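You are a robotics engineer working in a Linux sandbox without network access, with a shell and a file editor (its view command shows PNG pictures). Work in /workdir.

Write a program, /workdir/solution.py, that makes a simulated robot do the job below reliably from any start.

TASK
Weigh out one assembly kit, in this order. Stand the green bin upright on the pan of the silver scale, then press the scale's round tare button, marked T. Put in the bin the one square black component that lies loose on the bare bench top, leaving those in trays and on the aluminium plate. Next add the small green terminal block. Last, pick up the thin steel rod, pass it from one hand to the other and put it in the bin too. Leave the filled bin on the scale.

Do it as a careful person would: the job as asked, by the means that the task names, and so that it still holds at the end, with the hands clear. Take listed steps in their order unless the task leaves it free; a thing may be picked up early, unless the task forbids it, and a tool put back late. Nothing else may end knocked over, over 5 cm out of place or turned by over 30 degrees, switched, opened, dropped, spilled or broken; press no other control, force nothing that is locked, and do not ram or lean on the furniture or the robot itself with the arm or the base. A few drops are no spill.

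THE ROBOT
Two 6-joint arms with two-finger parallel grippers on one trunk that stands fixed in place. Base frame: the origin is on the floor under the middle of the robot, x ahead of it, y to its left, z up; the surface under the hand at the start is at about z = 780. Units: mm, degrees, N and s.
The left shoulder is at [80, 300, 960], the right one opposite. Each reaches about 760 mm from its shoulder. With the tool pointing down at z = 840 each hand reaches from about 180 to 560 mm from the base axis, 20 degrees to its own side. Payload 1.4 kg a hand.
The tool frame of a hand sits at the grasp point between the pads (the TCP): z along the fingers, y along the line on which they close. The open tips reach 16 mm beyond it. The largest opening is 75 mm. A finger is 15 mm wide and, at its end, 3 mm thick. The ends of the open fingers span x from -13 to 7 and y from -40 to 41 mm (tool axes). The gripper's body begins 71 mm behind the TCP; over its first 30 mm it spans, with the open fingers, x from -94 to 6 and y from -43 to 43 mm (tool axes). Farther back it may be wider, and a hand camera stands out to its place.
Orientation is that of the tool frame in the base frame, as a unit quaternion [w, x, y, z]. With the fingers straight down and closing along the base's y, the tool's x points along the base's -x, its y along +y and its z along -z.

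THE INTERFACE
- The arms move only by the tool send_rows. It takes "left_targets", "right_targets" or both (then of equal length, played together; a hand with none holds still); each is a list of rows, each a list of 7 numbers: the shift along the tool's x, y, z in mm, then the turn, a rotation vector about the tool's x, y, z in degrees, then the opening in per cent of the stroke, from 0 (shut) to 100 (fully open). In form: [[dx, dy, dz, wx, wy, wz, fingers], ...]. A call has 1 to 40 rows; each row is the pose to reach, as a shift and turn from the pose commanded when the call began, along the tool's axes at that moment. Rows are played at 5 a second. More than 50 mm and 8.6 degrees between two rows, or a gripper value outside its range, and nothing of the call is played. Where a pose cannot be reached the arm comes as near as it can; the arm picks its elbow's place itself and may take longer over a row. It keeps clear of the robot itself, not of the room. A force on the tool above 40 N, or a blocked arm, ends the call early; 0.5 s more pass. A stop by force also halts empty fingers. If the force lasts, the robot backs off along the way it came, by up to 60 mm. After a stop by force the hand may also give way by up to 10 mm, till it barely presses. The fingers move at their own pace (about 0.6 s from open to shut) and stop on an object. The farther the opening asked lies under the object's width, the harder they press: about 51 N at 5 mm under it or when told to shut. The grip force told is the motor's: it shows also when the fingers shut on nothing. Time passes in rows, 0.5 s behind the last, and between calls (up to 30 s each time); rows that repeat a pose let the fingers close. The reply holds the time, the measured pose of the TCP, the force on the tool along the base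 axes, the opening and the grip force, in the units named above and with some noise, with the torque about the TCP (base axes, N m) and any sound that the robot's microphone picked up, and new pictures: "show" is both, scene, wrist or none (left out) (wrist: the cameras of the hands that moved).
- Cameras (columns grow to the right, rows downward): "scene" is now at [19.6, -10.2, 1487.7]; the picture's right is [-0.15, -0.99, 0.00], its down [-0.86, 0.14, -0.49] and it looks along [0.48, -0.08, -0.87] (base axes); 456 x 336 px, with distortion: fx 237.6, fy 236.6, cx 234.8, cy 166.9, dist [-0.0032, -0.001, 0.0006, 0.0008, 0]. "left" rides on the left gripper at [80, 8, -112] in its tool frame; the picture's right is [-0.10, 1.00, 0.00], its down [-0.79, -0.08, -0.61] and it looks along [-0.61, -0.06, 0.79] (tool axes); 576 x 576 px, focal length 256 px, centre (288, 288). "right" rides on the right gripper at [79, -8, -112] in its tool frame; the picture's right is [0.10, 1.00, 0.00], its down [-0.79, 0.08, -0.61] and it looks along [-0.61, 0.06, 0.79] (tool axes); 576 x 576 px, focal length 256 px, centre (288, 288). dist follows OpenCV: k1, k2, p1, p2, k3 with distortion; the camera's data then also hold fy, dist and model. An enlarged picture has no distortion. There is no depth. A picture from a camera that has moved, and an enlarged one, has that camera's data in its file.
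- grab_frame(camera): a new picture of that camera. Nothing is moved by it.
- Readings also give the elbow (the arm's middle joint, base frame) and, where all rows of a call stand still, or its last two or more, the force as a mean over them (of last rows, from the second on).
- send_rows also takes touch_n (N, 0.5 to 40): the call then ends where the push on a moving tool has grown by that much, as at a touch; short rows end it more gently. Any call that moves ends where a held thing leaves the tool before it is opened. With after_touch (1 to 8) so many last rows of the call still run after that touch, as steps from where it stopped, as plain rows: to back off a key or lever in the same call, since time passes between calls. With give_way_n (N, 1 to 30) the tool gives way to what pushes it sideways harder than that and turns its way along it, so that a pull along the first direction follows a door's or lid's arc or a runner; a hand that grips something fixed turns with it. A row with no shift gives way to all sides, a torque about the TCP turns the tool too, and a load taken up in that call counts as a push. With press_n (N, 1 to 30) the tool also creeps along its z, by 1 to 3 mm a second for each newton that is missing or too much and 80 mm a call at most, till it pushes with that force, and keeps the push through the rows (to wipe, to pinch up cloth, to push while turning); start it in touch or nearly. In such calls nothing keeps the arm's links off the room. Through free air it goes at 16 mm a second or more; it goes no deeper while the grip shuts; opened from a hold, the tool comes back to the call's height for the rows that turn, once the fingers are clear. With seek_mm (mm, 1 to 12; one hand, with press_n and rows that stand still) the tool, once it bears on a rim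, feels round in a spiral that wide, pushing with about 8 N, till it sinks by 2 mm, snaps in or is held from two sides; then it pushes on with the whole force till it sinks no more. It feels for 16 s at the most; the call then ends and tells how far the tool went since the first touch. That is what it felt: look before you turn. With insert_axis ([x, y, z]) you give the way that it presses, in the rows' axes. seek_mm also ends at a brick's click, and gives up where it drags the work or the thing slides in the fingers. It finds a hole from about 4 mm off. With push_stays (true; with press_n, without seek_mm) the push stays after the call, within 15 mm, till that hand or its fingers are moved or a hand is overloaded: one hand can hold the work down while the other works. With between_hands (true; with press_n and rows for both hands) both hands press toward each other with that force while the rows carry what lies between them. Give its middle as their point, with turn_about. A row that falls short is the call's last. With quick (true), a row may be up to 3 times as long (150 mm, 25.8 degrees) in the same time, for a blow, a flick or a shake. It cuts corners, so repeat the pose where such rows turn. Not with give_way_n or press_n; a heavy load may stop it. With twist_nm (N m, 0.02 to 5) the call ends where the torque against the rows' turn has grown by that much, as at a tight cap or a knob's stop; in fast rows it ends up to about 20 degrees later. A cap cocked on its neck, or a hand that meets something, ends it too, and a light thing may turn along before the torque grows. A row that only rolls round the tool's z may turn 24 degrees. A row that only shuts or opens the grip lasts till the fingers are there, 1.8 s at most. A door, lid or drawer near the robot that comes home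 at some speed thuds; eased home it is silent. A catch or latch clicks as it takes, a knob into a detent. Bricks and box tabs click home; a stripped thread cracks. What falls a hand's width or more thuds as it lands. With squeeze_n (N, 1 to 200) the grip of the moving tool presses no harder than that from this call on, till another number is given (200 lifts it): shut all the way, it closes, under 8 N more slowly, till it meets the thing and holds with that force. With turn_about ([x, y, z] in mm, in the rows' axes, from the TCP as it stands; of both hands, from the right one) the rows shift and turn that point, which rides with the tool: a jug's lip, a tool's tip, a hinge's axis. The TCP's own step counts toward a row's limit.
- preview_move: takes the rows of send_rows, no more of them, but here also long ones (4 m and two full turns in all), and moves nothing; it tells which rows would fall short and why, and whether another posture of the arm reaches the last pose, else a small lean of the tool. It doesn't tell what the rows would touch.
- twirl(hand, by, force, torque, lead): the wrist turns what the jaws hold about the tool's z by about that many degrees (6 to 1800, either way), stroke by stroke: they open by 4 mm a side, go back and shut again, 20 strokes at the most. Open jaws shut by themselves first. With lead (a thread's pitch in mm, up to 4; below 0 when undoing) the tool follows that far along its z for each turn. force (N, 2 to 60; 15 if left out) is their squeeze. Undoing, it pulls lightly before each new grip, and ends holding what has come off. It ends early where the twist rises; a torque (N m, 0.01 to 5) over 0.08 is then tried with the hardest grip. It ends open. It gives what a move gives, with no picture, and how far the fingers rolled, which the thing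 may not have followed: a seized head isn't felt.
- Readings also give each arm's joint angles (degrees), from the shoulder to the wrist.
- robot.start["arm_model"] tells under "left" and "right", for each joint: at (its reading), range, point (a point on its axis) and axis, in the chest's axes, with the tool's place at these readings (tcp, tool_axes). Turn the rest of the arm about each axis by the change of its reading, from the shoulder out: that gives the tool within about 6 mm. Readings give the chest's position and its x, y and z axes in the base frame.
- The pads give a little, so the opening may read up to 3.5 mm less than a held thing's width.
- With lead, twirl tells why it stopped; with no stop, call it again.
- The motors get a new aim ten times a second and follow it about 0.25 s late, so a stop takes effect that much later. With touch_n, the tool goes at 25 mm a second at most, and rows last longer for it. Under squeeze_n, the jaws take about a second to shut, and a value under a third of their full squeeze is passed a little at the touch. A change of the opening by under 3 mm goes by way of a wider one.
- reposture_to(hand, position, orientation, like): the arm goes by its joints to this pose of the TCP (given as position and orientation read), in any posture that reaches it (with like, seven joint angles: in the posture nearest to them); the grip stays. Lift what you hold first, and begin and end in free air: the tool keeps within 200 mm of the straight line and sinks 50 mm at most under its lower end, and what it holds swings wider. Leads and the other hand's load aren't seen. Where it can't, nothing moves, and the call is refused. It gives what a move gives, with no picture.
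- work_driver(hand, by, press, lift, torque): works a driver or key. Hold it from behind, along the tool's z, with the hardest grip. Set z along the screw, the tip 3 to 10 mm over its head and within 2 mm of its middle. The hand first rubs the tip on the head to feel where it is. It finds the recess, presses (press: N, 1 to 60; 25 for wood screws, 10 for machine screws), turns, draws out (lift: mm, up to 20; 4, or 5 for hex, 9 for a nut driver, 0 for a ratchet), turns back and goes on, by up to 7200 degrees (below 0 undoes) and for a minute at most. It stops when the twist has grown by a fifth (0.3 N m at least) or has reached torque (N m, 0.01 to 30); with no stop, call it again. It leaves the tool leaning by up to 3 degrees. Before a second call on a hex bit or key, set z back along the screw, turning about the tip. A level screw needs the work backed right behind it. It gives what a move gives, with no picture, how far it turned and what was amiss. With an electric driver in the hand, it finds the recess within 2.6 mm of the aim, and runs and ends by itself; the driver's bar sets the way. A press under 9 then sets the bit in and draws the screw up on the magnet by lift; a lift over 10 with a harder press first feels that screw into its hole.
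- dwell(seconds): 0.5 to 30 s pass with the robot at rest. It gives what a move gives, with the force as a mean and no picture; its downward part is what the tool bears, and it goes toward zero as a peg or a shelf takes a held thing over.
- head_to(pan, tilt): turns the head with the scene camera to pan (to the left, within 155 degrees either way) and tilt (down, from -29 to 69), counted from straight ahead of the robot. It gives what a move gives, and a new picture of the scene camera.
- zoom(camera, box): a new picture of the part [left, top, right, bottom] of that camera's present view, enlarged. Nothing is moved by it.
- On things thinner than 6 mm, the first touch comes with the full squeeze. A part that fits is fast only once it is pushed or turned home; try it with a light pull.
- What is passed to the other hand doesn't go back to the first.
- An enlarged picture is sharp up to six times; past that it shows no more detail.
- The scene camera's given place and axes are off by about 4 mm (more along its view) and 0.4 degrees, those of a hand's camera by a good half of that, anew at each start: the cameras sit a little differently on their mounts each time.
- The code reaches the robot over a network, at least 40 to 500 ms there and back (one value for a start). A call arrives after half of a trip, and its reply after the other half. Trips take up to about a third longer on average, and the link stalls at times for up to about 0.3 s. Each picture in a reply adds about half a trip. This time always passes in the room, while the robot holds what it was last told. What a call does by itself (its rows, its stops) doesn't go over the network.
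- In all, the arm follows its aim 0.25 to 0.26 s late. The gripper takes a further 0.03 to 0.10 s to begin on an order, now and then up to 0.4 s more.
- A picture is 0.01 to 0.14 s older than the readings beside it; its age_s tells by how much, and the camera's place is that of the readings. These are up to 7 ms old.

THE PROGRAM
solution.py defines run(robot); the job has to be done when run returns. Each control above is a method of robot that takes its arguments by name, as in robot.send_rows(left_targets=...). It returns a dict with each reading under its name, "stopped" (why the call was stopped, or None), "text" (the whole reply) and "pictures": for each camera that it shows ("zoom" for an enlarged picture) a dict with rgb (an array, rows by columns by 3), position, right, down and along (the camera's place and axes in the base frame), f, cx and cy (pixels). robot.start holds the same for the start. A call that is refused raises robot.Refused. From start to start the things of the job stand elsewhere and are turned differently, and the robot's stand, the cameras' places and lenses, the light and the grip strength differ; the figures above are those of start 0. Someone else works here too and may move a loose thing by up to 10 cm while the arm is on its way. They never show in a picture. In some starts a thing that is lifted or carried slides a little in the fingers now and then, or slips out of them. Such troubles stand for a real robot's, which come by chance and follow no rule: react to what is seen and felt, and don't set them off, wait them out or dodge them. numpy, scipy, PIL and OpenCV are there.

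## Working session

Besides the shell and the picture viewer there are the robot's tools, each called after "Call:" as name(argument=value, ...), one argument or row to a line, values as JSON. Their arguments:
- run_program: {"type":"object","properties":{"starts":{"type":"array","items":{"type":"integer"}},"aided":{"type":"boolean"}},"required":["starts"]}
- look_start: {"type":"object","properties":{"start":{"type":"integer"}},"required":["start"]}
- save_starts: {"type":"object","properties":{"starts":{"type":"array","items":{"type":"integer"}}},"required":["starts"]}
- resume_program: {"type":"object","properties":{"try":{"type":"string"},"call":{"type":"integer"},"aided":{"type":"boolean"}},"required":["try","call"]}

Start 0 reads:
time_s: 0.0
left_position: [306.6, 299.9, 1030.4]
left_orientation: [-0.001, 0.0, 1.0, -0.004]
left_force: [-0.5, 0.2, -0.3]
left_ft_torque: [-0.02, 0.02, 0.0]
left_finger_gap: 75.0
left_grip_force: 0.0
left_joint angles: [-0.2, 5.0, 0.0, 87.9, 87.2, 89.6, -0.2]
left_elbow: [103.1, 299.9, 1223.0]
right_position: [285.7, -173.2, 1031.2]
right_orientation: [0.003, -0.002, 1.0, -0.002]
right_force: [0.1, -0.3, -0.9]
right_ft_torque: [-0.04, -0.02, -0.04]
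right_finger_gap: 75.0
right_grip_force: 0.0
right_joint angles: [25.3, 6.5, 0.0, 85.9, 87.4, 90.3, 25.1]
right_elbow: [105.1, -279.0, 1222.0]
chest position: [0.1, -0.1, 959.9]
chest axes: [[1.0, -0.0002, 0.0], [0.0002, 1.0, 0.0], [0.0, 0.0, 1.0]]
head pan, tilt: [-8.9, 60.7]
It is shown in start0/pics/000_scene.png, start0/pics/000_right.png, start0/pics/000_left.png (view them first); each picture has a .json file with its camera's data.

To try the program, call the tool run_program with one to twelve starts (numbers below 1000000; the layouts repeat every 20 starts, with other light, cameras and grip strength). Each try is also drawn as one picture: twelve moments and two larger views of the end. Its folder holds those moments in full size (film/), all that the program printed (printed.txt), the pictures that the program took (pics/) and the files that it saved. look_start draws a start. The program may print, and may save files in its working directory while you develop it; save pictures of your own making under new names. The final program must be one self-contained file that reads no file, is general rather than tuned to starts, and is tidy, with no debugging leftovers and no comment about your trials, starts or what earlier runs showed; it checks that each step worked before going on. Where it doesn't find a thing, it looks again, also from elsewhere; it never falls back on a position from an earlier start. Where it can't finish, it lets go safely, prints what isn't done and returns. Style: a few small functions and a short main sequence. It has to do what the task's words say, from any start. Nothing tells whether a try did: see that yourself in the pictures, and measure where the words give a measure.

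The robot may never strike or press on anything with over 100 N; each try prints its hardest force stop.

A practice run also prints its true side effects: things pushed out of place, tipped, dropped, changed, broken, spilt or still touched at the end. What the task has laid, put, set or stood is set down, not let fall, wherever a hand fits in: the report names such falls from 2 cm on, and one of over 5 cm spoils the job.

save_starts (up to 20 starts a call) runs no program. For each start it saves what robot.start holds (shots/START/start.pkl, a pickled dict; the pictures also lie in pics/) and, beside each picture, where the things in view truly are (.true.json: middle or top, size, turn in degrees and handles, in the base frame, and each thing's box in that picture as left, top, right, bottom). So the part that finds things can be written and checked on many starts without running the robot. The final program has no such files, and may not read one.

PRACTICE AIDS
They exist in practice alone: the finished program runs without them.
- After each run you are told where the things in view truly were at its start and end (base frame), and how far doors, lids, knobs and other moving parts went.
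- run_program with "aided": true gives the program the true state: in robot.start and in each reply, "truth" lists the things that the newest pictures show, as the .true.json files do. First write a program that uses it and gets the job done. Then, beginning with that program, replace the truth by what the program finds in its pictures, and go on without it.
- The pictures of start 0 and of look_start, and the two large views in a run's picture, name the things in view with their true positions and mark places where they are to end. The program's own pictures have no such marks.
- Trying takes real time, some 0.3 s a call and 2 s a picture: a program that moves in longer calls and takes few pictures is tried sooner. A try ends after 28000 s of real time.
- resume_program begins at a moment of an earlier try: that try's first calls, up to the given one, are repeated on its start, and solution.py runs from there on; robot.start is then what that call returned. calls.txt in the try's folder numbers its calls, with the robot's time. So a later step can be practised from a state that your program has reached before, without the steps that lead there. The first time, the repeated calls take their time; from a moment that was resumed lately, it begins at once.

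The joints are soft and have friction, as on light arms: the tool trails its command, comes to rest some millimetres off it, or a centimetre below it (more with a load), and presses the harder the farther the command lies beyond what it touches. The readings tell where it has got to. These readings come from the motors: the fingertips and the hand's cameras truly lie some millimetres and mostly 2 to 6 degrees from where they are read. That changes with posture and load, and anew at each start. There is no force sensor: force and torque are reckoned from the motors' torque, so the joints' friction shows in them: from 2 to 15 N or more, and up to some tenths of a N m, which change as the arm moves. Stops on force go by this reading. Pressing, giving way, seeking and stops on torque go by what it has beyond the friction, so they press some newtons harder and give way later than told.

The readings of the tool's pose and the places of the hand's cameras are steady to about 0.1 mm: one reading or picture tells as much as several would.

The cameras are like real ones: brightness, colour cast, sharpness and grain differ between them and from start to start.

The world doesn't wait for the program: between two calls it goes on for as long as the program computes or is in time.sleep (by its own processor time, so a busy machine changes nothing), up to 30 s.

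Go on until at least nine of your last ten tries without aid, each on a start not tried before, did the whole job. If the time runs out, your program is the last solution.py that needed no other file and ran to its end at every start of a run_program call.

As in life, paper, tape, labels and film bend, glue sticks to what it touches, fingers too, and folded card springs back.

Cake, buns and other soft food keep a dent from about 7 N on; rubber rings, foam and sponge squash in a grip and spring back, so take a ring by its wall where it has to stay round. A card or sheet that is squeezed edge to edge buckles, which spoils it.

```bash
cd /workdir; ls -laR . | head -50; cat start0/pics/*.json; nproc; python3 -c "import cv2, scipy, numpy; print(cv2.__version__, scipy.__version__, numpy.__version__)"; pip list 2>/dev/null
```

```text
.:
total 16
drwxr-xr-x  4 agent agent 4096 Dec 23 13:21 .
drwxr-xr-x 22 root  root  4096 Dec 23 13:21 ..
drwxr-xr-x  2 agent agent 4096 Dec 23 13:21 pics
drwxr-xr-x  3 agent agent 4096 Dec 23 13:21 start0

./pics:
total 8
drwxr-xr-x 2 agent agent 4096 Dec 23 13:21 .
drwxr-xr-x 4 agent agent 4096 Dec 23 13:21 ..

./start0:
total 12
drwxr-xr-x 3 agent agent 4096 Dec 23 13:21 .
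drwxr-xr-x 4 agent agent 4096 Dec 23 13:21 ..
drwxr-xr-x 2 agent agent 4096 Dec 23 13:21 pics

./start0/pics:
total 1148
drwxr-xr-x 2 agent agent   4096 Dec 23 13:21 .
drwxr-xr-x 3 agent agent   4096 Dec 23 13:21 ..
-rw-r--r-- 1 agent agent    198 Jan  1  1970 000_left.json
-rw-r--r-- 1 agent agent 471579 Jan  1  1970 000_left.png
-rw-r--r-- 1 agent agent    196 Jan  1  1970 000_right.json
-rw-r--r-- 1 agent agent 451311 Jan  1  1970 000_right.png
-rw-r--r-- 1 agent agent    271 Jan  1  1970 000_scene.json
-rw-r--r-- 1 agent agent 224768 Jan  1  1970 000_scene.png
{"position": [227.5, 309.3, 1142.4], "right": [0.0982, 0.9951, -0.0068], "down": [0.7875, -0.0734, 0.6119], "along": [0.6083, -0.0654, -0.7909], "f": 256.5, "cx": 288.0, "cy": 288.0, "age_s": 0.026}{"position": [204.9, -181.1, 1142.1], "right": [-0.1006, 0.995, -0.0031], "down": [0.7838, 0.0812, 0.6158], "along": [0.6129, 0.0595, -0.7879], "f": 256.5, "cx": 288.0, "cy": 288.0, "age_s": 0.05}{"position": [19.6, -10.2, 1487.7], "right": [-0.1548, -0.988, 0.0], "down": [-0.862, 0.135, -0.4886], "along": [0.4828, -0.0756, -0.8725], "f": 237.6, "cx": 234.8, "cy": 166.9, "fy": 236.6, "dist": [-0.0032, -0.001, 0.0006, 0.0008, 0], "model": "radial", "age_s": 0.028}2
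4.12.0 1.16.1 2.3.5
```

View /workdir/start0/pics/000_scene.png

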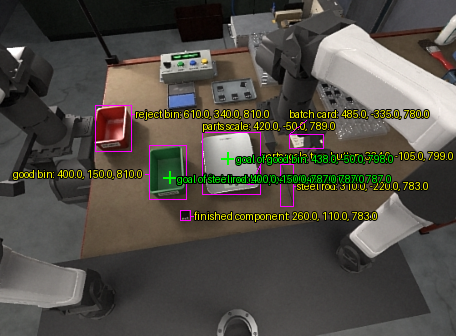

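View /workdir/start0/pics/000_right.png

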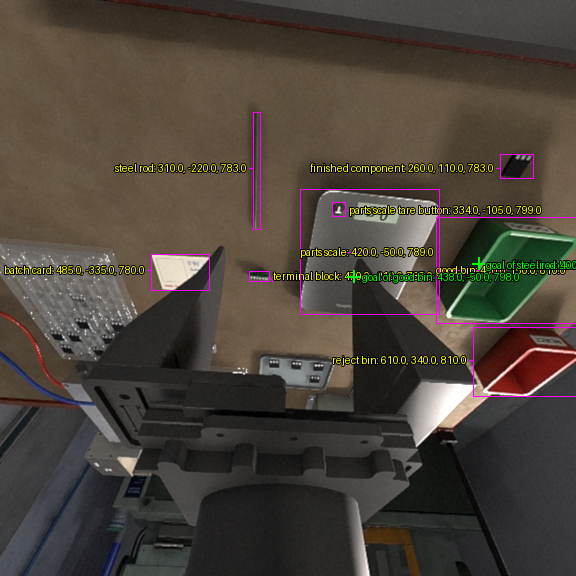

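View /workdir/start0/pics/000_left.png

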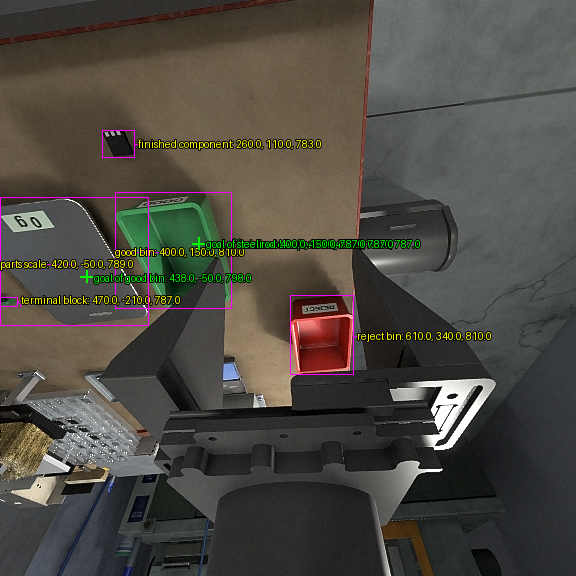

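Call:
save_starts(
  starts=[0,1,2,3,4,5,6,7,8,9,10,11,12,13,14,15,16,17,18,19],
)

```text
shots/0: start.pkl, pics/000_scene.true.json, pics/000_right.true.json, pics/000_left.true.json
shots/1: start.pkl, pics/000_scene.true.json, pics/000_right.true.json, pics/000_left.true.json
shots/2: start.pkl, pics/000_scene.true.json, pics/000_right.true.json, pics/000_left.true.json
shots/3: start.pkl, pics/000_scene.true.json, pics/000_right.true.json, pics/000_left.true.json
shots/4: start.pkl, pics/000_scene.true.json, pics/000_right.true.json, pics/000_left.true.json
shots/5: start.pkl, pics/000_scene.true.json, pics/000_right.true.json, pics/000_left.true.json
shots/6: start.pkl, pics/000_scene.true.json, pics/000_right.true.json, pics/000_left.true.json
shots/7: start.pkl, pics/000_scene.true.json, pics/000_right.true.json, pics/000_left.true.json
shots/8: start.pkl, pics/000_scene.true.json, pics/000_right.true.json, pics/000_left.true.json
shots/9: start.pkl, pics/000_scene.true.json, pics/000_right.true.json, pics/000_left.true.json
shots/10: start.pkl, pics/000_scene.true.json, pics/000_right.true.json, pics/000_left.true.json
shots/11: start.pkl, pics/000_scene.true.json, pics/000_right.true.json, pics/000_left.true.json
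shots/12: start.pkl, pics/000_scene.true.json, pics/000_right.true.json, pics/000_left.true.json
shots/13: start.pkl, pics/000_scene.true.json, pics/000_right.true.json, pics/000_left.true.json
shots/14: start.pkl, pics/000_scene.true.json, pics/000_right.true.json, pics/000_left.true.json
shots/15: start.pkl, pics/000_scene.true.json, pics/000_right.true.json, pics/000_left.true.json
shots/16: start.pkl, pics/000_scene.true.json, pics/000_right.true.json, pics/000_left.true.json
shots/17: start.pkl, pics/000_scene.true.json, pics/000_right.true.json, pics/000_left.true.json
shots/18: start.pkl, pics/000_scene.true.json, pics/000_right.true.json, pics/000_left.true.json
shots/19: start.pkl, pics/000_scene.true.json, pics/000_right.true.json, pics/000_left.true.json
```

```bash
cd /workdir; ls shots/0 shots/0/pics; cat shots/0/pics/000_scene.true.json; echo; cat shots/0/pics/000_right.true.json; echo; python3 -c "
import pickle
d=pickle.load(open('shots/0/start.pkl','rb'))
for k,v in d.items():
    if k=='pictures':
        for c,p in v.items(): print(c,{a:(b.shape if a=='rgb' else b) for a,b in p.items()})
    else: print(k,repr(v))
"
```

```text
shots/0:
pics
start.pkl

shots/0/pics:
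000_left.json
000_left.png
000_left.true.json
000_right.json
000_right.png
000_right.true.json
000_scene.json
000_scene.png
000_scene.true.json
{"time_s": 0.0, "things": [{"name": "good bin", "centre": [400.0, 150.0, 810.0], "size": [100.0, 150.0, 60.0], "yaw": -90.0, "tilt": 0, "foot_top_z": [780.0, 840.0], "box": [149, 145, 186, 199]}, {"name": "parts scale pan", "top": [438.0, -50.0, 798.0], "size": [146.0, 140.0], "yaw": -90.0}, {"name": "parts scale tare button", "centre": [334.0, -105.0, 799.0], "handles": [[334.0, -105.0, 801.0]], "moves": "slides", "axis": [0.0, 0.0, -1.0], "now": -0.0, "shut_open": [0.0, 2.0], "box": [247, 179, 253, 184]}, {"name": "finished component", "centre": [260.0, 110.0, 783.0], "size": [24.0, 26.0, 6.0], "yaw": -90.0, "tilt": 0, "foot_top_z": [780.0, 786.0], "box": [180, 210, 190, 220]}, {"name": "terminal block", "centre": [470.0, -210.0, 787.0], "size": [32.0, 11.0, 14.0], "yaw": -90.0, "tilt": 0, "foot_top_z": [780.0, 794.0]}, {"name": "steel rod", "centre": [310.0, -220.0, 783.0], "size": [6.0, 145.0, 6.0], "yaw": -90.0, "tilt": 0, "foot_top_z": [780.0, 786.0], "box": [280, 164, 293, 206]}, {"name": "parts scale", "centre": [420.0, -50.0, 789.0], "size": [170.0, 220.0, 18.0], "yaw": -90.0, "tilt": 0, "foot_top_z": [780.0, 798.0], "box": [202, 132, 260, 194]}, {"name": "batch card", "centre": [485.0, -335.0, 780.0], "size": [105.0, 74.0, 0.0], "yaw": -87.0, "tilt": 0, "foot_top_z": [780.0, 780.0], "box": [289, 134, 323, 148]}, {"name": "reject bin", "centre": [610.0, 340.0, 810.0], "size": [100.0, 150.0, 60.0], "yaw": -90.0, "tilt": 0, "foot_top_z": [780.0, 840.0], "box": [95, 105, 131, 151]}]}
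{"time_s": 0.0, "things": [{"name": "good bin", "centre": [400.0, 150.0, 810.0], "size": [100.0, 150.0, 60.0], "yaw": -90.0, "tilt": 0, "foot_top_z": [780.0, 840.0], "box": [436, 217, 576, 323]}, {"name": "parts scale pan", "top": [438.0, -50.0, 798.0], "size": [146.0, 140.0], "yaw": -90.0}, {"name": "parts scale tare button", "centre": [334.0, -105.0, 799.0], "handles": [[334.0, -105.0, 801.0]], "moves": "slides", "axis": [0.0, 0.0, -1.0], "now": -0.0, "shut_open": [0.0, 2.0], "box": [332, 202, 345, 216]}, {"name": "finished component", "centre": [260.0, 110.0, 783.0], "size": [24.0, 26.0, 6.0], "yaw": -90.0, "tilt": 0, "foot_top_z": [780.0, 786.0], "box": [500, 154, 533, 178]}, {"name": "terminal block", "centre": [470.0, -210.0, 787.0], "size": [32.0, 11.0, 14.0], "yaw": -90.0, "tilt": 0, "foot_top_z": [780.0, 794.0], "box": [249, 271, 269, 281]}, {"name": "steel rod", "centre": [310.0, -220.0, 783.0], "size": [6.0, 145.0, 6.0], "yaw": -90.0, "tilt": 0, "foot_top_z": [780.0, 786.0], "box": [253, 112, 260, 229]}, {"name": "parts scale", "centre": [420.0, -50.0, 789.0], "size": [170.0, 220.0, 18.0], "yaw": -90.0, "tilt": 0, "foot_top_z": [780.0, 798.0], "box": [300, 189, 439, 314]}, {"name": "batch card", "centre": [485.0, -335.0, 780.0], "size": [105.0, 74.0, 0.0], "yaw": -87.0, "tilt": 0, "foot_top_z": [780.0, 780.0], "box": [151, 254, 209, 290]}, {"name": "reject bin", "centre": [610.0, 340.0, 810.0], "size": [100.0, 150.0, 60.0], "yaw": -90.0, "tilt": 0, "foot_top_z": [780.0, 840.0], "box": [473, 327, 576, 396]}]}
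stopped None
text 'time_s: 0.0\nleft_position: [306.6, 299.9, 1030.4]\nleft_orientation: [-0.001, 0.0, 1.0, -0.004]\nleft_force: [-0.5, 0.2, -0.3]\nleft_ft_torque: [-0.02, 0.02, 0.0]\nleft_finger_gap: 75.0\nleft_grip_force: 0.0\nleft_joint angles: [-0.2, 5.0, 0.0, 87.9, 87.2, 89.6, -0.2]\nleft_elbow: [103.1, 299.9, 1223.0]\nright_position: [285.7, -173.2, 1031.2]\nright_orientation: [0.003, -0.002, 1.0, -0.002]\nright_force: [0.1, -0.3, -0.9]\nright_ft_torque: [-0.04, -0.02, -0.04]\nright_finger_gap: 75.0\nright_grip_force: 0.0\nright_joint angles: [25.3, 6.5, 0.0, 85.9, 87.4, 90.3, 25.1]\nright_elbow: [105.1, -279.0, 1222.0]\nchest position: [0.1, -0.1, 959.9]\nchest axes: [[1.0, -0.0002, 0.0], [0.0002, 1.0, 0.0], [0.0, 0.0, 1.0]]\nhead pan, tilt: [-8.9, 60.7]'
time_s 0.0
left_position [306.6, 299.9, 1030.4]
left_orientation [-0.001, 0.0, 1.0, -0.004]
left_force [-0.5, 0.2, -0.3]
left_ft_torque [-0.02, 0.02, 0.0]
left_finger_gap 75.0
left_grip_force 0.0
left_joint angles [-0.2, 5.0, 0.0, 87.9, 87.2, 89.6, -0.2]
left_elbow [103.1, 299.9, 1223.0]
right_position [285.7, -173.2, 1031.2]
right_orientation [0.003, -0.002, 1.0, -0.002]
right_force [0.1, -0.3, -0.9]
right_ft_torque [-0.04, -0.02, -0.04]
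right_finger_gap 75.0
right_grip_force 0.0
right_joint angles [25.3, 6.5, 0.0, 85.9, 87.4, 90.3, 25.1]
right_elbow [105.1, -279.0, 1222.0]
chest position [0.1, -0.1, 959.9]
chest axes [[1.0, -0.0002, 0.0], [0.0002, 1.0, 0.0], [0.0, 0.0, 1.0]]
head pan, tilt [-8.9, 60.7]
scene {'position': array([  19.6,  -10.2, 1487.7]), 'right': array([-0.1548, -0.988 ,  0.    ]), 'down': array([-0.862 ,  0.135 , -0.4886]), 'along': array([ 0.4828, -0.0756, -0.8725]), 'f': 237.6, 'cx': 234.8, 'cy': 166.9, 'fy': 236.6, 'dist': array([-0.0032, -0.001 ,  0.0006,  0.0008,  0.    ]), 'model': 'radial', 'age_s': 0.028, 'rgb': (336, 456, 3)}
right {'position': array([ 204.9, -181.1, 1142.1]), 'right': array([-0.1006,  0.995 , -0.0031]), 'down': array([0.7838, 0.0812, 0.6158]), 'along': array([ 0.6129,  0.0595, -0.7879]), 'f': 256.5, 'cx': 288.0, 'cy': 288.0, 'age_s': 0.05, 'rgb': (576, 576, 3)}
left {'position': array([ 227.5,  309.3, 1142.4]), 'right': array([ 0.0982,  0.9951, -0.0068]), 'down': array([ 0.7875, -0.0734,  0.6119]), 'along': array([ 0.6083, -0.0654, -0.7909]), 'f': 256.5, 'cx': 288.0, 'cy': 288.0, 'age_s': 0.026, 'rgb': (576, 576, 3)}
arm_model {'left': {'at': [-0.23, 4.99, 0.0, 87.93, 87.15, 89.6, -0.22], 'range': [[-148.0, 173.0], [-88.0, 118.0], [0.0, 0.0], [2.0, 175.0], [-88.0, 88.0], [2.0, 178.0], [-118.0, 118.0]], 'point': [[60.0, 300.0, -40.9], [80.0, 300.1, 0.0], [80.0, 300.1, 0.0], [103.0, 300.1, 263.0], [350.7, 301.1, 310.4], [390.1, 301.3, 236.4], [350.6, 300.9, 201.1]], 'axis': [[0.0, 0.0, -1.0], [-0.004, 1.0, 0.0], [0.0, 0.0, 0.0], [-0.004, 1.0, 0.0], [-0.004, 1.0, 0.0], [1.0, 0.004, -0.0013], [0.0013, 0.0069, 1.0]], 'slides': [False, False, False, False, False, False, False], 'tcp': [306.4, 300.0, 70.2], 'tool_axes': [[-1.0, -0.0001, 0.0013], [-0.0001, 1.0, -0.0069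], [-0.0013, -0.0069, -1.0]]}, 'right': {'at': [25.33, 6.54, 0.0, 85.92, 87.35, 90.27, 25.11], 'range': [[-148.0, 173.0], [-88.0, 118.0], [0.0, 0.0], [2.0, 175.0], [-88.0, 88.0], [2.0, 178.0], [-118.0, 118.0]], 'point': [[60.0, -300.0, -40.9], [78.1, -291.4, 0.0], [78.1, -291.4, 0.0], [105.2, -278.6, 262.3], [328.8, -172.7, 311.7], [364.7, -155.7, 237.8], [329.2, -172.7, 202.4]], 'axis': [[0.0, 0.0, 1.0], [-0.4279, 0.9038, 0.0], [0.0, 0.0, 0.0], [-0.4279, 0.9038, 0.0], [-0.4279, 0.9038, 0.0], [-0.9038, -0.4279, -0.0033], [0.0049, -0.0028, -1.0]], 'slides': [False, False, False, False, False, False, False], 'tcp': [285.9, -173.3, 71.2], 'tool_axes': [[-1.0, -0.0039, -0.0049], [-0.0039, 1.0, -0.0029], [0.0049, -0.0028, -1.0]]}}
```

```bash
cd /workdir; mkdir -p dev; cat > dev/lay.py <<'E'
import json,pickle,numpy as np
from PIL import Image
def truth(s):
    T={}
    for c in ('scene','right','left'):
        for t in json.load(open(f'/workdir/shots/{s}/pics/000_{c}.true.json'))['things']:
            T.setdefault(t['name'],t)
    return T
if __name__=='__main__':
  ims=[]
  for s in range(20):
    T=truth(s); d=pickle.load(open(f'shots/{s}/start.pkl','rb'))
    print(s,d['left_position'],d['right_position'],d['chest position'],d['head pan, tilt'],d['pictures']['scene']['position'],d['pictures']['scene']['f'],d['pictures']['left']['f'],d['pictures']['scene']['rgb'].shape, d['pictures']['left']['rgb'].shape)
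    for n,t in T.items(): print('   ',n,t.get('centre',t.get('top')),t.get('size'),t.get('yaw'),t.get('tilt'))
    ims.append(d['pictures']['scene']['rgb'])
  for k in range(2):
    W=Image.new('RGB',(456*4,336*3))
    for i,im in enumerate(ims[k*10:k*10+10]): W.paste(Image.fromarray(im),(456*(i%4),336*(i//4)))
    W.save(f'dev/scenes{k}.png')
E
python3 dev/lay.py
```

```text
0 [306.6, 299.9, 1030.4] [285.7, -173.2, 1031.2] [0.1, -0.1, 959.9] [-8.9, 60.7] [  19.6  -10.2 1487.7] 237.6 256.5 (336, 456, 3) (576, 576, 3)
    good bin [400.0, 150.0, 810.0] [100.0, 150.0, 60.0] -90.0 0
    parts scale pan [438.0, -50.0, 798.0] [146.0, 140.0] -90.0 None
    parts scale tare button [334.0, -105.0, 799.0] None None None
    finished component [260.0, 110.0, 783.0] [24.0, 26.0, 6.0] -90.0 0
    terminal block [470.0, -210.0, 787.0] [32.0, 11.0, 14.0] -90.0 0
    steel rod [310.0, -220.0, 783.0] [6.0, 145.0, 6.0] -90.0 0
    parts scale [420.0, -50.0, 789.0] [170.0, 220.0, 18.0] -90.0 0
    batch card [485.0, -335.0, 780.0] [105.0, 74.0, 0.0] -87.0 0
    reject bin [610.0, 340.0, 810.0] [100.0, 150.0, 60.0] -90.0 0
1 [273.1, 448.4, 1030.0] [281.4, -180.7, 1031.2] [-0.2, 0.1, 960.0] [6.4, 58.2] [  22.9    7.8 1490.6] 215.8 256.5 (336, 456, 3) (576, 576, 3)
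    good bin [400.0, 150.0, 810.0] [100.0, 150.0, 60.0] -90.0 0
    parts scale pan [438.0, -50.0, 798.0] [146.0, 140.0] -90.0 None
    parts scale tare button [334.0, -105.0, 799.0] None None None
    finished component [260.0, 110.0, 783.0] [24.0, 26.0, 6.0] -90.0 0
    terminal block [470.0, -210.0, 787.0] [32.0, 11.0, 14.0] -90.0 0
    steel rod [310.0, -220.0, 783.0] [6.0, 145.0, 6.0] -90.0 0
    parts scale [420.0, -50.0, 789.0] [170.0, 220.0, 18.0] -90.0 0
    batch card [485.0, -335.0, 780.0] [105.0, 74.0, 0.0] -87.0 0
    reject bin [610.0, 340.0, 810.0] [100.0, 150.0, 60.0] -90.0 0
2 [234.5, 492.2, 1027.1] [399.4, -302.6, 884.6] [-0.0, 0.1, 960.1] [21.1, 64.1] [  12.1   22.5 1483.8] 239.8 256.5 (336, 456, 3) (576, 576, 3)
    good bin [500.0, 250.0, 810.0] [100.0, 150.0, 60.0] -90.0 0
    parts scale pan [538.0, 50.0, 798.0] [146.0, 140.0] -90.0 None
    parts scale tare button [434.0, -5.0, 799.0] None None None
    finished component [360.0, 210.0, 783.0] [24.0, 26.0, 6.0] -90.0 0
    terminal block [570.0, -110.0, 787.0] [32.0, 11.0, 14.0] -90.0 0
    steel rod [410.0, -120.0, 783.0] [6.0, 145.0, 6.0] -90.0 0
    batch card [585.0, -235.0, 780.0] [105.0, 74.0, 0.0] -87.0 0
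    upper front blister tray [687.0, -441.0, 805.0] [180.0, 280.0, 17.0] -90.0 0
    blister tray [687.0, -441.0, 788.0] [180.0, 280.0, 17.0] -90.0 0
    parts scale [520.0, 50.0, 789.0] [170.0, 220.0, 18.0] -90.0 0
    hex key [575.0, -640.0, 782.0] [95.0, 36.0, 5.0] -75.0 0
3 [231.6, 495.9, 1029.7] [394.7, -302.8, 884.3] [0.1, -0.1, 959.9] [-1.9, 66.2] [  13.6   -2.  1481.6] 218.4 256.5 (336, 456, 3) (576, 576, 3)
    good bin [450.0, 250.0, 810.0] [100.0, 150.0, 60.0] -90.0 0
    parts scale pan [488.0, 50.0, 798.0] [146.0, 140.0] -90.0 None
    parts scale tare button [384.0, -5.0, 799.0] None None None
    finished component [310.0, 210.0, 783.0] [24.0, 26.0, 6.0] -90.0 0
    terminal block [520.0, -110.0, 787.0] [32.0, 11.0, 14.0] -90.0 0
    steel rod [360.0, -120.0, 783.0] [6.0, 145.0, 6.0] -90.0 0
    batch card [535.0, -235.0, 780.0] [105.0, 74.0, 0.0] -87.0 0
    upper front blister tray [637.0, -441.0, 805.0] [180.0, 280.0, 17.0] -90.0 0
    blister tray [637.0, -441.0, 788.0] [180.0, 280.0, 17.0] -90.0 0
    parts scale [470.0, 50.0, 789.0] [170.0, 220.0, 18.0] -90.0 0
    second near bristle tuft [764.0, -238.0, 895.0] None None None
4 [308.1, 247.0, 1031.1] [397.6, -303.5, 884.6] [0.1, 0.1, 960.0] [4.7, 60.2] [  20.9    5.4 1488.3] 242.1 256.5 (336, 456, 3) (576, 576, 3)
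    good bin [450.0, 250.0, 810.0] [100.0, 150.0, 60.0] -90.0 0
    parts scale pan [488.0, 50.0, 798.0] [146.0, 140.0] -90.0 None
    parts scale tare button [384.0, -5.0, 799.0] None None None
    finished component [310.0, 210.0, 783.0] [24.0, 26.0, 6.0] -90.0 0
    terminal block [520.0, -110.0, 787.0] [32.0, 11.0, 14.0] -90.0 0
    steel rod [360.0, -120.0, 783.0] [6.0, 145.0, 6.0] -90.0 0
    batch card [535.0, -235.0, 780.0] [105.0, 74.0, 0.0] -87.0 0
    upper front blister tray [637.0, -441.0, 805.0] [180.0, 280.0, 17.0] -90.0 0
    blister tray [637.0, -441.0, 788.0] [180.0, 280.0, 17.0] -90.0 0
    parts scale [470.0, 50.0, 789.0] [170.0, 220.0, 18.0] -90.0 0
5 [306.3, 297.8, 1030.0] [323.7, -224.6, 1030.0] [-0.1, -0.1, 959.8] [-6.1, 68.8] [  10.   -6. 1479.] 217.1 256.5 (336, 456, 3) (576, 576, 3)
    good bin [350.0, 100.0, 810.0] [100.0, 150.0, 60.0] -90.0 0
    parts scale pan [388.0, -100.0, 798.0] [146.0, 140.0] -90.0 None
    parts scale tare button [284.0, -155.0, 799.0] None None None
    finished component [210.0, 60.0, 783.0] [24.0, 26.0, 6.0] -90.0 0
    terminal block [420.0, -260.0, 787.0] [32.0, 11.0, 14.0] -90.0 0
    steel rod [260.0, -270.0, 783.0] [6.0, 145.0, 6.0] -90.0 0
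    parts scale [370.0, -100.0, 789.0] [170.0, 220.0, 18.0] -90.0 0
    batch card [435.0, -385.0, 780.0] [105.0, 74.0, 0.0] -87.0 0
    reject bin [560.0, 290.0, 810.0] [100.0, 150.0, 60.0] -90.0 0
    first near bristle tips [664.0, -356.0, 927.0] None None None
    first left bristle tips [683.0, -331.0, 928.0] None None None
    first near bristle tuft [664.0, -356.0, 895.0] None None None
    first left bristle tuft [683.0, -331.0, 896.0] None None None
    raw component [668.0, -217.0, 787.0] [24.0, 26.0, 6.0] -83.0 0
    second left bristle tips [717.0, -335.0, 928.0] None None None
6 [253.7, 475.5, 1029.0] [250.9, -109.3, 1031.1] [0.0, -0.1, 959.9] [-0.8, 59.7] [ 2.1600e+01 -1.0000e+00  1.4889e+03] 208.4 256.5 (336, 456, 3) (576, 576, 3)
    good bin [450.0, 200.0, 810.0] [100.0, 150.0, 60.0] -90.0 0
    parts scale pan [488.0, 0.0, 798.0] [146.0, 140.0] -90.0 None
    parts scale tare button [384.0, -55.0, 799.0] None None None
    finished component [310.0, 160.0, 783.0] [24.0, 26.0, 6.0] -90.0 0
    terminal block [520.0, -160.0, 787.0] [32.0, 11.0, 14.0] -90.0 0
    steel rod [360.0, -170.0, 783.0] [6.0, 145.0, 6.0] -90.0 0
    parts scale [470.0, 0.0, 789.0] [170.0, 220.0, 18.0] -90.0 0
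    batch card [535.0, -285.0, 780.0] [105.0, 74.0, 0.0] -87.0 0
7 [306.0, 300.4, 1030.4] [295.0, -153.8, 1030.8] [0.1, -0.0, 960.0] [-7.1, 62.2] [  18.2   -8.1 1486. ] 204.2 256.5 (336, 456, 3) (576, 576, 3)
    good bin [500.0, 150.0, 810.0] [100.0, 150.0, 60.0] -90.0 0
    parts scale pan [538.0, -50.0, 798.0] [146.0, 140.0] -90.0 None
    parts scale tare button [434.0, -105.0, 799.0] None None None
    finished component [360.0, 110.0, 783.0] [24.0, 26.0, 6.0] -90.0 0
    terminal block [570.0, -210.0, 787.0] [32.0, 11.0, 14.0] -90.0 0
    steel rod [410.0, -220.0, 783.0] [6.0, 145.0, 6.0] -90.0 0
    parts scale [520.0, -50.0, 789.0] [170.0, 220.0, 18.0] -90.0 0
    batch card [585.0, -335.0, 780.0] [105.0, 74.0, 0.0] -87.0 0
8 [254.7, 474.8, 1029.3] [245.3, -118.1, 1031.5] [0.0, 0.0, 960.0] [-0.2, 64.6] [ 1.5800e+01 -2.0000e-01  1.4833e+03] 212.1 256.5 (336, 456, 3) (576, 576, 3)
    good bin [500.0, 200.0, 810.0] [100.0, 150.0, 60.0] -90.0 0
    parts scale pan [538.0, 0.0, 798.0] [146.0, 140.0] -90.0 None
    parts scale tare button [434.0, -55.0, 799.0] None None None
    finished component [360.0, 160.0, 783.0] [24.0, 26.0, 6.0] -90.0 0
    terminal block [570.0, -160.0, 787.0] [32.0, 11.0, 14.0] -90.0 0
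    steel rod [410.0, -170.0, 783.0] [6.0, 145.0, 6.0] -90.0 0
    parts scale [520.0, 0.0, 789.0] [170.0, 220.0, 18.0] -90.0 0
    batch card [585.0, -285.0, 780.0] [105.0, 74.0, 0.0] -87.0 0
9 [251.7, 477.0, 1030.0] [397.0, -303.3, 884.7] [-0.0, -0.0, 959.9] [13.9, 62.2] [  16.8   15.5 1486. ] 235.3 256.5 (336, 456, 3) (576, 576, 3)
    good bin [400.0, 200.0, 810.0] [100.0, 150.0, 60.0] -90.0 0
    parts scale pan [438.0, 0.0, 798.0] [146.0, 140.0] -90.0 None
    parts scale tare button [334.0, -55.0, 799.0] None None None
    finished component [260.0, 160.0, 783.0] [24.0, 26.0, 6.0] -90.0 0
    terminal block [470.0, -160.0, 787.0] [32.0, 11.0, 14.0] -90.0 0
    steel rod [310.0, -170.0, 783.0] [6.0, 145.0, 6.0] -90.0 0
    batch card [485.0, -285.0, 780.0] [105.0, 74.0, 0.0] -87.0 0
    upper front blister tray [587.0, -491.0, 805.0] [180.0, 280.0, 17.0] -90.0 0
    blister tray [587.0, -491.0, 788.0] [180.0, 280.0, 17.0] -90.0 0
    second near bristle tuft [714.0, -288.0, 895.0] None None None
    parts scale [420.0, 0.0, 789.0] [170.0, 220.0, 18.0] -90.0 0
    second near bristle tips [714.0, -288.0, 927.0] None None None
    first near bristle tuft [714.0, -256.0, 895.0] None None None
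    first near bristle tips [714.0, -256.0, 927.0] None None None
10 [305.8, 299.5, 1031.6] [285.5, -170.2, 1031.5] [0.0, -0.0, 960.2] [-4.2, 63.1] [  17.4   -4.6 1484.9] 232.2 256.5 (336, 456, 3) (576, 576, 3)
    good bin [450.0, 100.0, 810.0] [100.0, 150.0, 60.0] -90.0 0
    parts scale pan [488.0, -100.0, 798.0] [146.0, 140.0] -90.0 None
    parts scale tare button [384.0, -155.0, 799.0] None None None
    finished component [310.0, 60.0, 783.0] [24.0, 26.0, 6.0] -90.0 0
    terminal block [520.0, -260.0, 787.0] [32.0, 11.0, 14.0] -90.0 0
    steel rod [360.0, -270.0, 783.0] [6.0, 145.0, 6.0] -90.0 0
    parts scale [470.0, -100.0, 789.0] [170.0, 220.0, 18.0] -90.0 0
    batch card [535.0, -385.0, 780.0] [105.0, 74.0, 0.0] -87.0 0
    reject bin [660.0, 290.0, 810.0] [100.0, 150.0, 60.0] -90.0 0
11 [231.5, 495.7, 1031.1] [398.3, -300.3, 888.4] [0.1, 0.2, 960.0] [16.2, 59.0] [  19.7   19.  1489.7] 216.3 256.5 (336, 456, 3) (576, 576, 3)
    good bin [450.0, 250.0, 810.0] [100.0, 150.0, 60.0] -90.0 0
    parts scale pan [488.0, 50.0, 798.0] [146.0, 140.0] -90.0 None
    parts scale tare button [384.0, -5.0, 799.0] None None None
    finished component [310.0, 210.0, 783.0] [24.0, 26.0, 6.0] -90.0 0
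    terminal block [520.0, -110.0, 787.0] [32.0, 11.0, 14.0] -90.0 0
    steel rod [360.0, -120.0, 783.0] [6.0, 145.0, 6.0] -90.0 0
    batch card [535.0, -235.0, 780.0] [105.0, 74.0, 0.0] -87.0 0
    upper front blister tray [637.0, -441.0, 805.0] [180.0, 280.0, 17.0] -90.0 0
    blister tray [637.0, -441.0, 788.0] [180.0, 280.0, 17.0] -90.0 0
    parts scale [470.0, 50.0, 789.0] [170.0, 220.0, 18.0] -90.0 0
    second near bristle tuft [764.0, -238.0, 895.0] None None None
12 [230.4, 494.6, 1028.3] [399.2, -300.7, 885.2] [0.1, -0.0, 960.0] [-3.7, 57.0] [  24.5   -4.5 1492.1] 240.0 256.5 (336, 456, 3) (576, 576, 3)
    good bin [450.0, 250.0, 810.0] [100.0, 150.0, 60.0] -90.0 0
    parts scale pan [488.0, 50.0, 798.0] [146.0, 140.0] -90.0 None
    parts scale tare button [384.0, -5.0, 799.0] None None None
    finished component [310.0, 210.0, 783.0] [24.0, 26.0, 6.0] -90.0 0
    terminal block [520.0, -110.0, 787.0] [32.0, 11.0, 14.0] -90.0 0
    steel rod [360.0, -120.0, 783.0] [6.0, 145.0, 6.0] -90.0 0
    batch card [535.0, -235.0, 780.0] [105.0, 74.0, 0.0] -87.0 0
    upper front blister tray [637.0, -441.0, 805.0] [180.0, 280.0, 17.0] -90.0 0
    blister tray [637.0, -441.0, 788.0] [180.0, 280.0, 17.0] -90.0 0
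    second near bristle tuft [764.0, -238.0, 895.0] None None None
    parts scale [470.0, 50.0, 789.0] [170.0, 220.0, 18.0] -90.0 0
13 [253.6, 476.1, 1029.3] [251.3, -107.1, 1031.0] [0.0, 0.2, 960.2] [-8.0, 61.5] [  18.9   -9.1 1486.7] 242.4 256.5 (336, 456, 3) (576, 576, 3)
    good bin [450.0, 200.0, 810.0] [100.0, 150.0, 60.0] -90.0 0
    parts scale pan [488.0, 0.0, 798.0] [146.0, 140.0] -90.0 None
    parts scale tare button [384.0, -55.0, 799.0] None None None
    finished component [310.0, 160.0, 783.0] [24.0, 26.0, 6.0] -90.0 0
    terminal block [520.0, -160.0, 787.0] [32.0, 11.0, 14.0] -90.0 0
    steel rod [360.0, -170.0, 783.0] [6.0, 145.0, 6.0] -90.0 0
    parts scale [470.0, 0.0, 789.0] [170.0, 220.0, 18.0] -90.0 0
    batch card [535.0, -285.0, 780.0] [105.0, 74.0, 0.0] -87.0 0
14 [306.0, 299.8, 1030.9] [286.7, -168.8, 1031.2] [-0.0, -0.1, 960.1] [12.8, 61.6] [  17.8   14.5 1486.6] 209.3 256.5 (336, 456, 3) (576, 576, 3)
    good bin [500.0, 150.0, 810.0] [100.0, 150.0, 60.0] -90.0 0
    parts scale pan [538.0, -50.0, 798.0] [146.0, 140.0] -90.0 None
    parts scale tare button [434.0, -105.0, 799.0] None None None
    finished component [360.0, 110.0, 783.0] [24.0, 26.0, 6.0] -90.0 0
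    terminal block [570.0, -210.0, 787.0] [32.0, 11.0, 14.0] -90.0 0
    steel rod [410.0, -220.0, 783.0] [6.0, 145.0, 6.0] -90.0 0
    parts scale [520.0, -50.0, 789.0] [170.0, 220.0, 18.0] -90.0 0
    batch card [585.0, -335.0, 780.0] [105.0, 74.0, 0.0] -87.0 0
15 [288.6, 169.0, 1031.2] [397.4, -299.9, 884.7] [-0.1, 0.1, 959.8] [-10.7, 57.7] [  22.7  -13.  1491.3] 222.5 256.5 (336, 456, 3) (576, 576, 3)
    good bin [400.0, 200.0, 810.0] [100.0, 150.0, 60.0] -90.0 0
    parts scale pan [438.0, 0.0, 798.0] [146.0, 140.0] -90.0 None
    parts scale tare button [334.0, -55.0, 799.0] None None None
    finished component [260.0, 160.0, 783.0] [24.0, 26.0, 6.0] -90.0 0
    terminal block [470.0, -160.0, 787.0] [32.0, 11.0, 14.0] -90.0 0
    steel rod [310.0, -170.0, 783.0] [6.0, 145.0, 6.0] -90.0 0
    batch card [485.0, -285.0, 780.0] [105.0, 74.0, 0.0] -87.0 0
    upper front blister tray [587.0, -491.0, 805.0] [180.0, 280.0, 17.0] -90.0 0
    blister tray [587.0, -491.0, 788.0] [180.0, 280.0, 17.0] -90.0 0
    parts scale [420.0, 0.0, 789.0] [170.0, 220.0, 18.0] -90.0 0
16 [288.7, 268.0, 1031.0] [396.4, -299.7, 884.3] [0.2, -0.0, 960.0] [0.8, 57.7] [2.3900e+01 1.0000e+00 1.4913e+03] 234.3 256.5 (336, 456, 3) (576, 576, 3)
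    good bin [500.0, 300.0, 810.0] [100.0, 150.0, 60.0] -90.0 0
    parts scale pan [538.0, 100.0, 798.0] [146.0, 140.0] -90.0 None
    parts scale tare button [434.0, 45.0, 799.0] None None None
    finished component [360.0, 260.0, 783.0] [24.0, 26.0, 6.0] -90.0 0
    terminal block [570.0, -60.0, 787.0] [32.0, 11.0, 14.0] -90.0 0
    steel rod [410.0, -70.0, 783.0] [6.0, 145.0, 6.0] -90.0 0
    batch card [585.0, -185.0, 780.0] [105.0, 74.0, 0.0] -87.0 0
    upper front blister tray [687.0, -391.0, 805.0] [180.0, 280.0, 17.0] -90.0 0
    blister tray [687.0, -391.0, 788.0] [180.0, 280.0, 17.0] -90.0 0
    hex key [575.0, -590.0, 782.0] [95.0, 36.0, 5.0] -75.0 0
    parts scale [520.0, 100.0, 789.0] [170.0, 220.0, 18.0] -90.0 0
17 [272.6, 448.4, 1029.1] [247.2, -121.6, 1033.8] [0.0, -0.1, 960.0] [10.2, 58.0] [  22.4   12.4 1491. ] 183.1 256.5 (336, 456, 3) (576, 576, 3)
    good bin [400.0, 150.0, 810.0] [100.0, 150.0, 60.0] -90.0 0
    parts scale pan [438.0, -50.0, 798.0] [146.0, 140.0] -90.0 None
    parts scale tare button [334.0, -105.0, 799.0] None None None
    finished component [260.0, 110.0, 783.0] [24.0, 26.0, 6.0] -90.0 0
    terminal block [470.0, -210.0, 787.0] [32.0, 11.0, 14.0] -90.0 0
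    steel rod [310.0, -220.0, 783.0] [6.0, 145.0, 6.0] -90.0 0
    parts scale [420.0, -50.0, 789.0] [170.0, 220.0, 18.0] -90.0 0
    batch card [485.0, -335.0, 780.0] [105.0, 74.0, 0.0] -87.0 0
    reject bin [610.0, 340.0, 810.0] [100.0, 150.0, 60.0] -90.0 0
18 [306.1, 300.7, 1031.1] [275.1, -190.6, 1030.8] [-0.0, 0.1, 960.1] [5.0, 49.9] [  31.5    6.8 1501.3] 200.4 256.5 (336, 456, 3) (576, 576, 3)
    good bin [450.0, 100.0, 810.0] [100.0, 150.0, 60.0] -90.0 0
    parts scale pan [488.0, -100.0, 798.0] [146.0, 140.0] -90.0 None
    parts scale tare button [384.0, -155.0, 799.0] None None None
    finished component [310.0, 60.0, 783.0] [24.0, 26.0, 6.0] -90.0 0
    terminal block [520.0, -260.0, 787.0] [32.0, 11.0, 14.0] -90.0 0
    steel rod [360.0, -270.0, 783.0] [6.0, 145.0, 6.0] -90.0 0
    parts scale [470.0, -100.0, 789.0] [170.0, 220.0, 18.0] -90.0 0
    batch card [535.0, -385.0, 780.0] [105.0, 74.0, 0.0] -87.0 0
    reject bin [660.0, 290.0, 810.0] [100.0, 150.0, 60.0] -90.0 0
19 [306.1, 300.2, 1030.2] [254.3, -100.4, 1030.6] [0.1, -0.2, 960.0] [-1.8, 56.8] [  24.9   -2.2 1492.4] 222.3 256.5 (336, 456, 3) (576, 576, 3)
    good bin [400.0, 150.0, 810.0] [100.0, 150.0, 60.0] -90.0 0
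    parts scale pan [438.0, -50.0, 798.0] [146.0, 140.0] -90.0 None
    parts scale tare button [334.0, -105.0, 799.0] None None None
    finished component [260.0, 110.0, 783.0] [24.0, 26.0, 6.0] -90.0 0
    terminal block [470.0, -210.0, 787.0] [32.0, 11.0, 14.0] -90.0 0
    steel rod [310.0, -220.0, 783.0] [6.0, 145.0, 6.0] -90.0 0
    parts scale [420.0, -50.0, 789.0] [170.0, 220.0, 18.0] -90.0 0
    reject bin [610.0, 340.0, 810.0] [100.0, 150.0, 60.0] -90.0 0
    batch card [485.0, -335.0, 780.0] [105.0, 74.0, 0.0] -87.0 0
```

View /workdir/dev/scenes0.png

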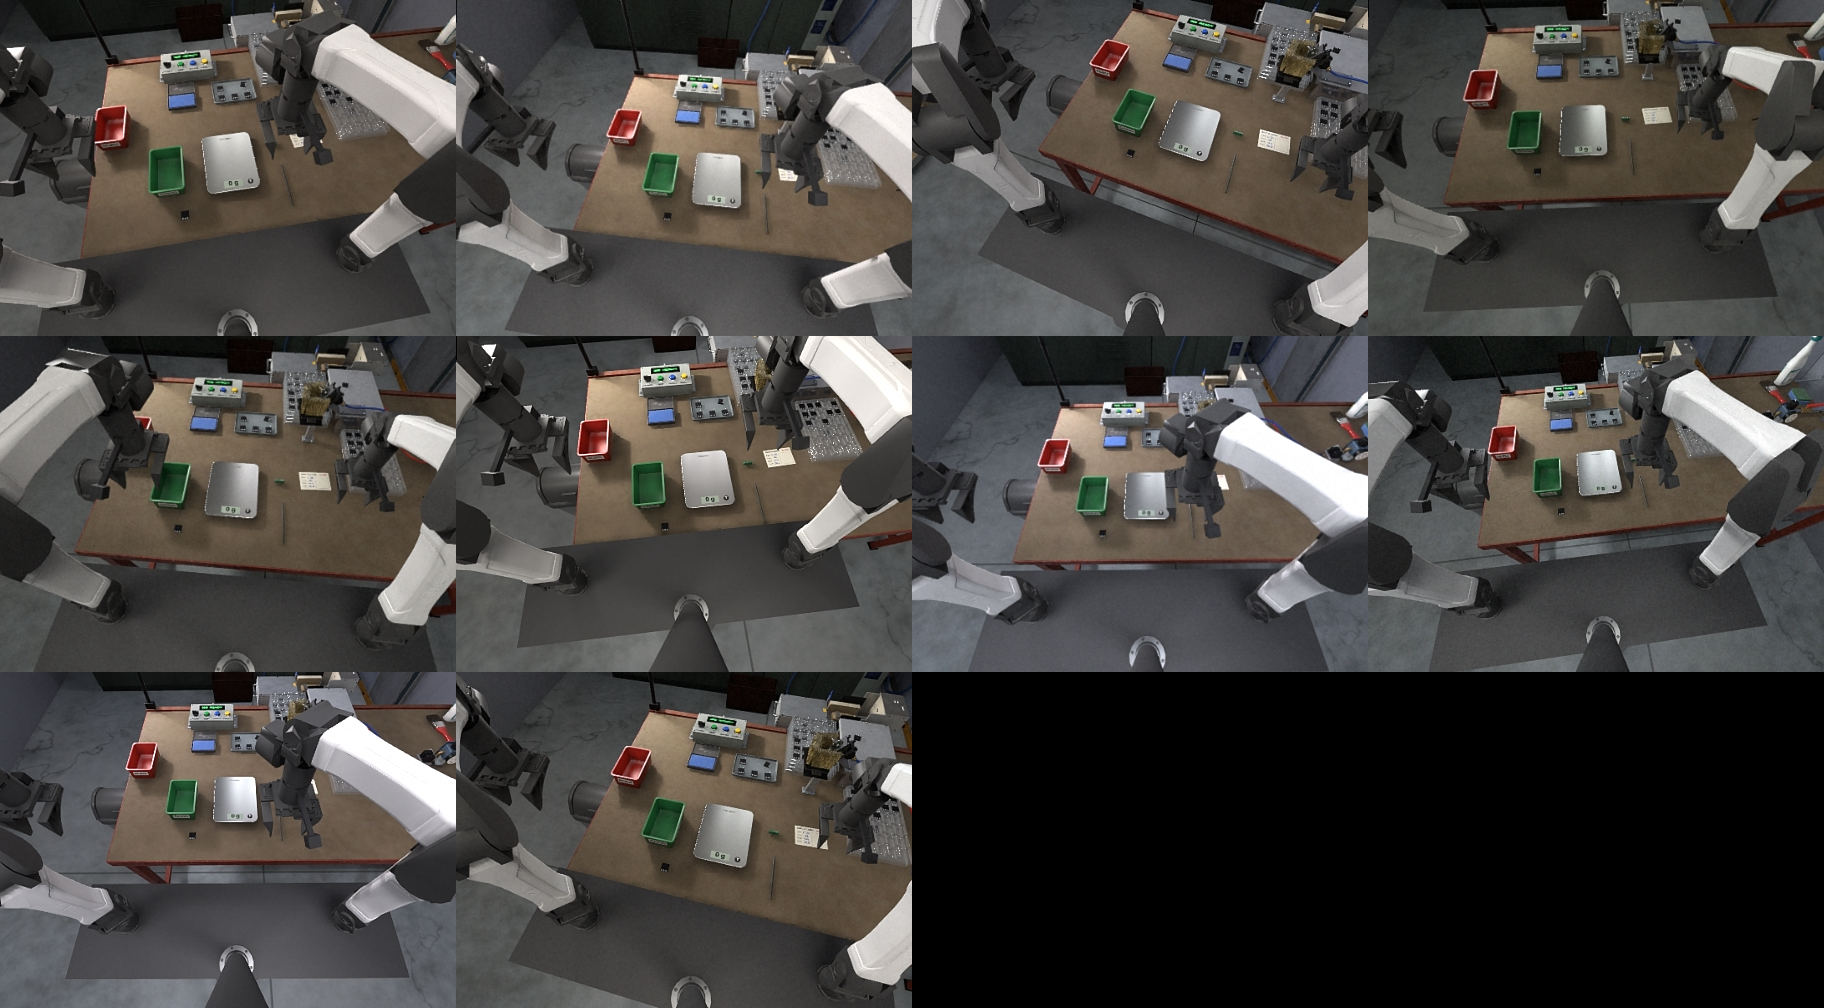

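Call:
look_start(
  start=22,
)

```text
time_s: 0.0
left_position: [235.0, 492.9, 1027.6]
left_orientation: [-0.001, -0.002, 1.0, 0.005]
left_force: [0.4, -0.2, 0.5]
left_ft_torque: [0.02, 0.0, 0.02]
left_finger_gap: 74.9
left_grip_force: 0.1
left_joint angles: [-41.1, 4.9, 0.0, 88.7, 86.1, 90.6, -40.9]
left_elbow: [92.2, 328.0, 1222.9]
right_position: [399.5, -300.8, 885.1]
right_orientation: [0.005, -0.001, 1.0, 0.003]
right_force: [-0.2, -0.1, -0.1]
right_ft_torque: [0.04, 0.01, -0.04]
right_finger_gap: 74.9
right_grip_force: 0.1
right_joint angles: [-0.2, 26.7, 0.0, 93.2, 59.5, 89.7, -0.3]
right_elbow: [198.9, -300.9, 1196.1]
chest position: [0.0, 0.1, 959.9]
chest axes: [[1.0, 0.0, 0.0], [0.0, 1.0, 0.0], [0.0, 0.0, 1.0]]
head pan, tilt: [-9.7, 59.1]
pictures: runs/002_start22/pics/000_scene.png, runs/002_start22/pics/000_right.png, runs/002_start22/pics/000_left.png
```

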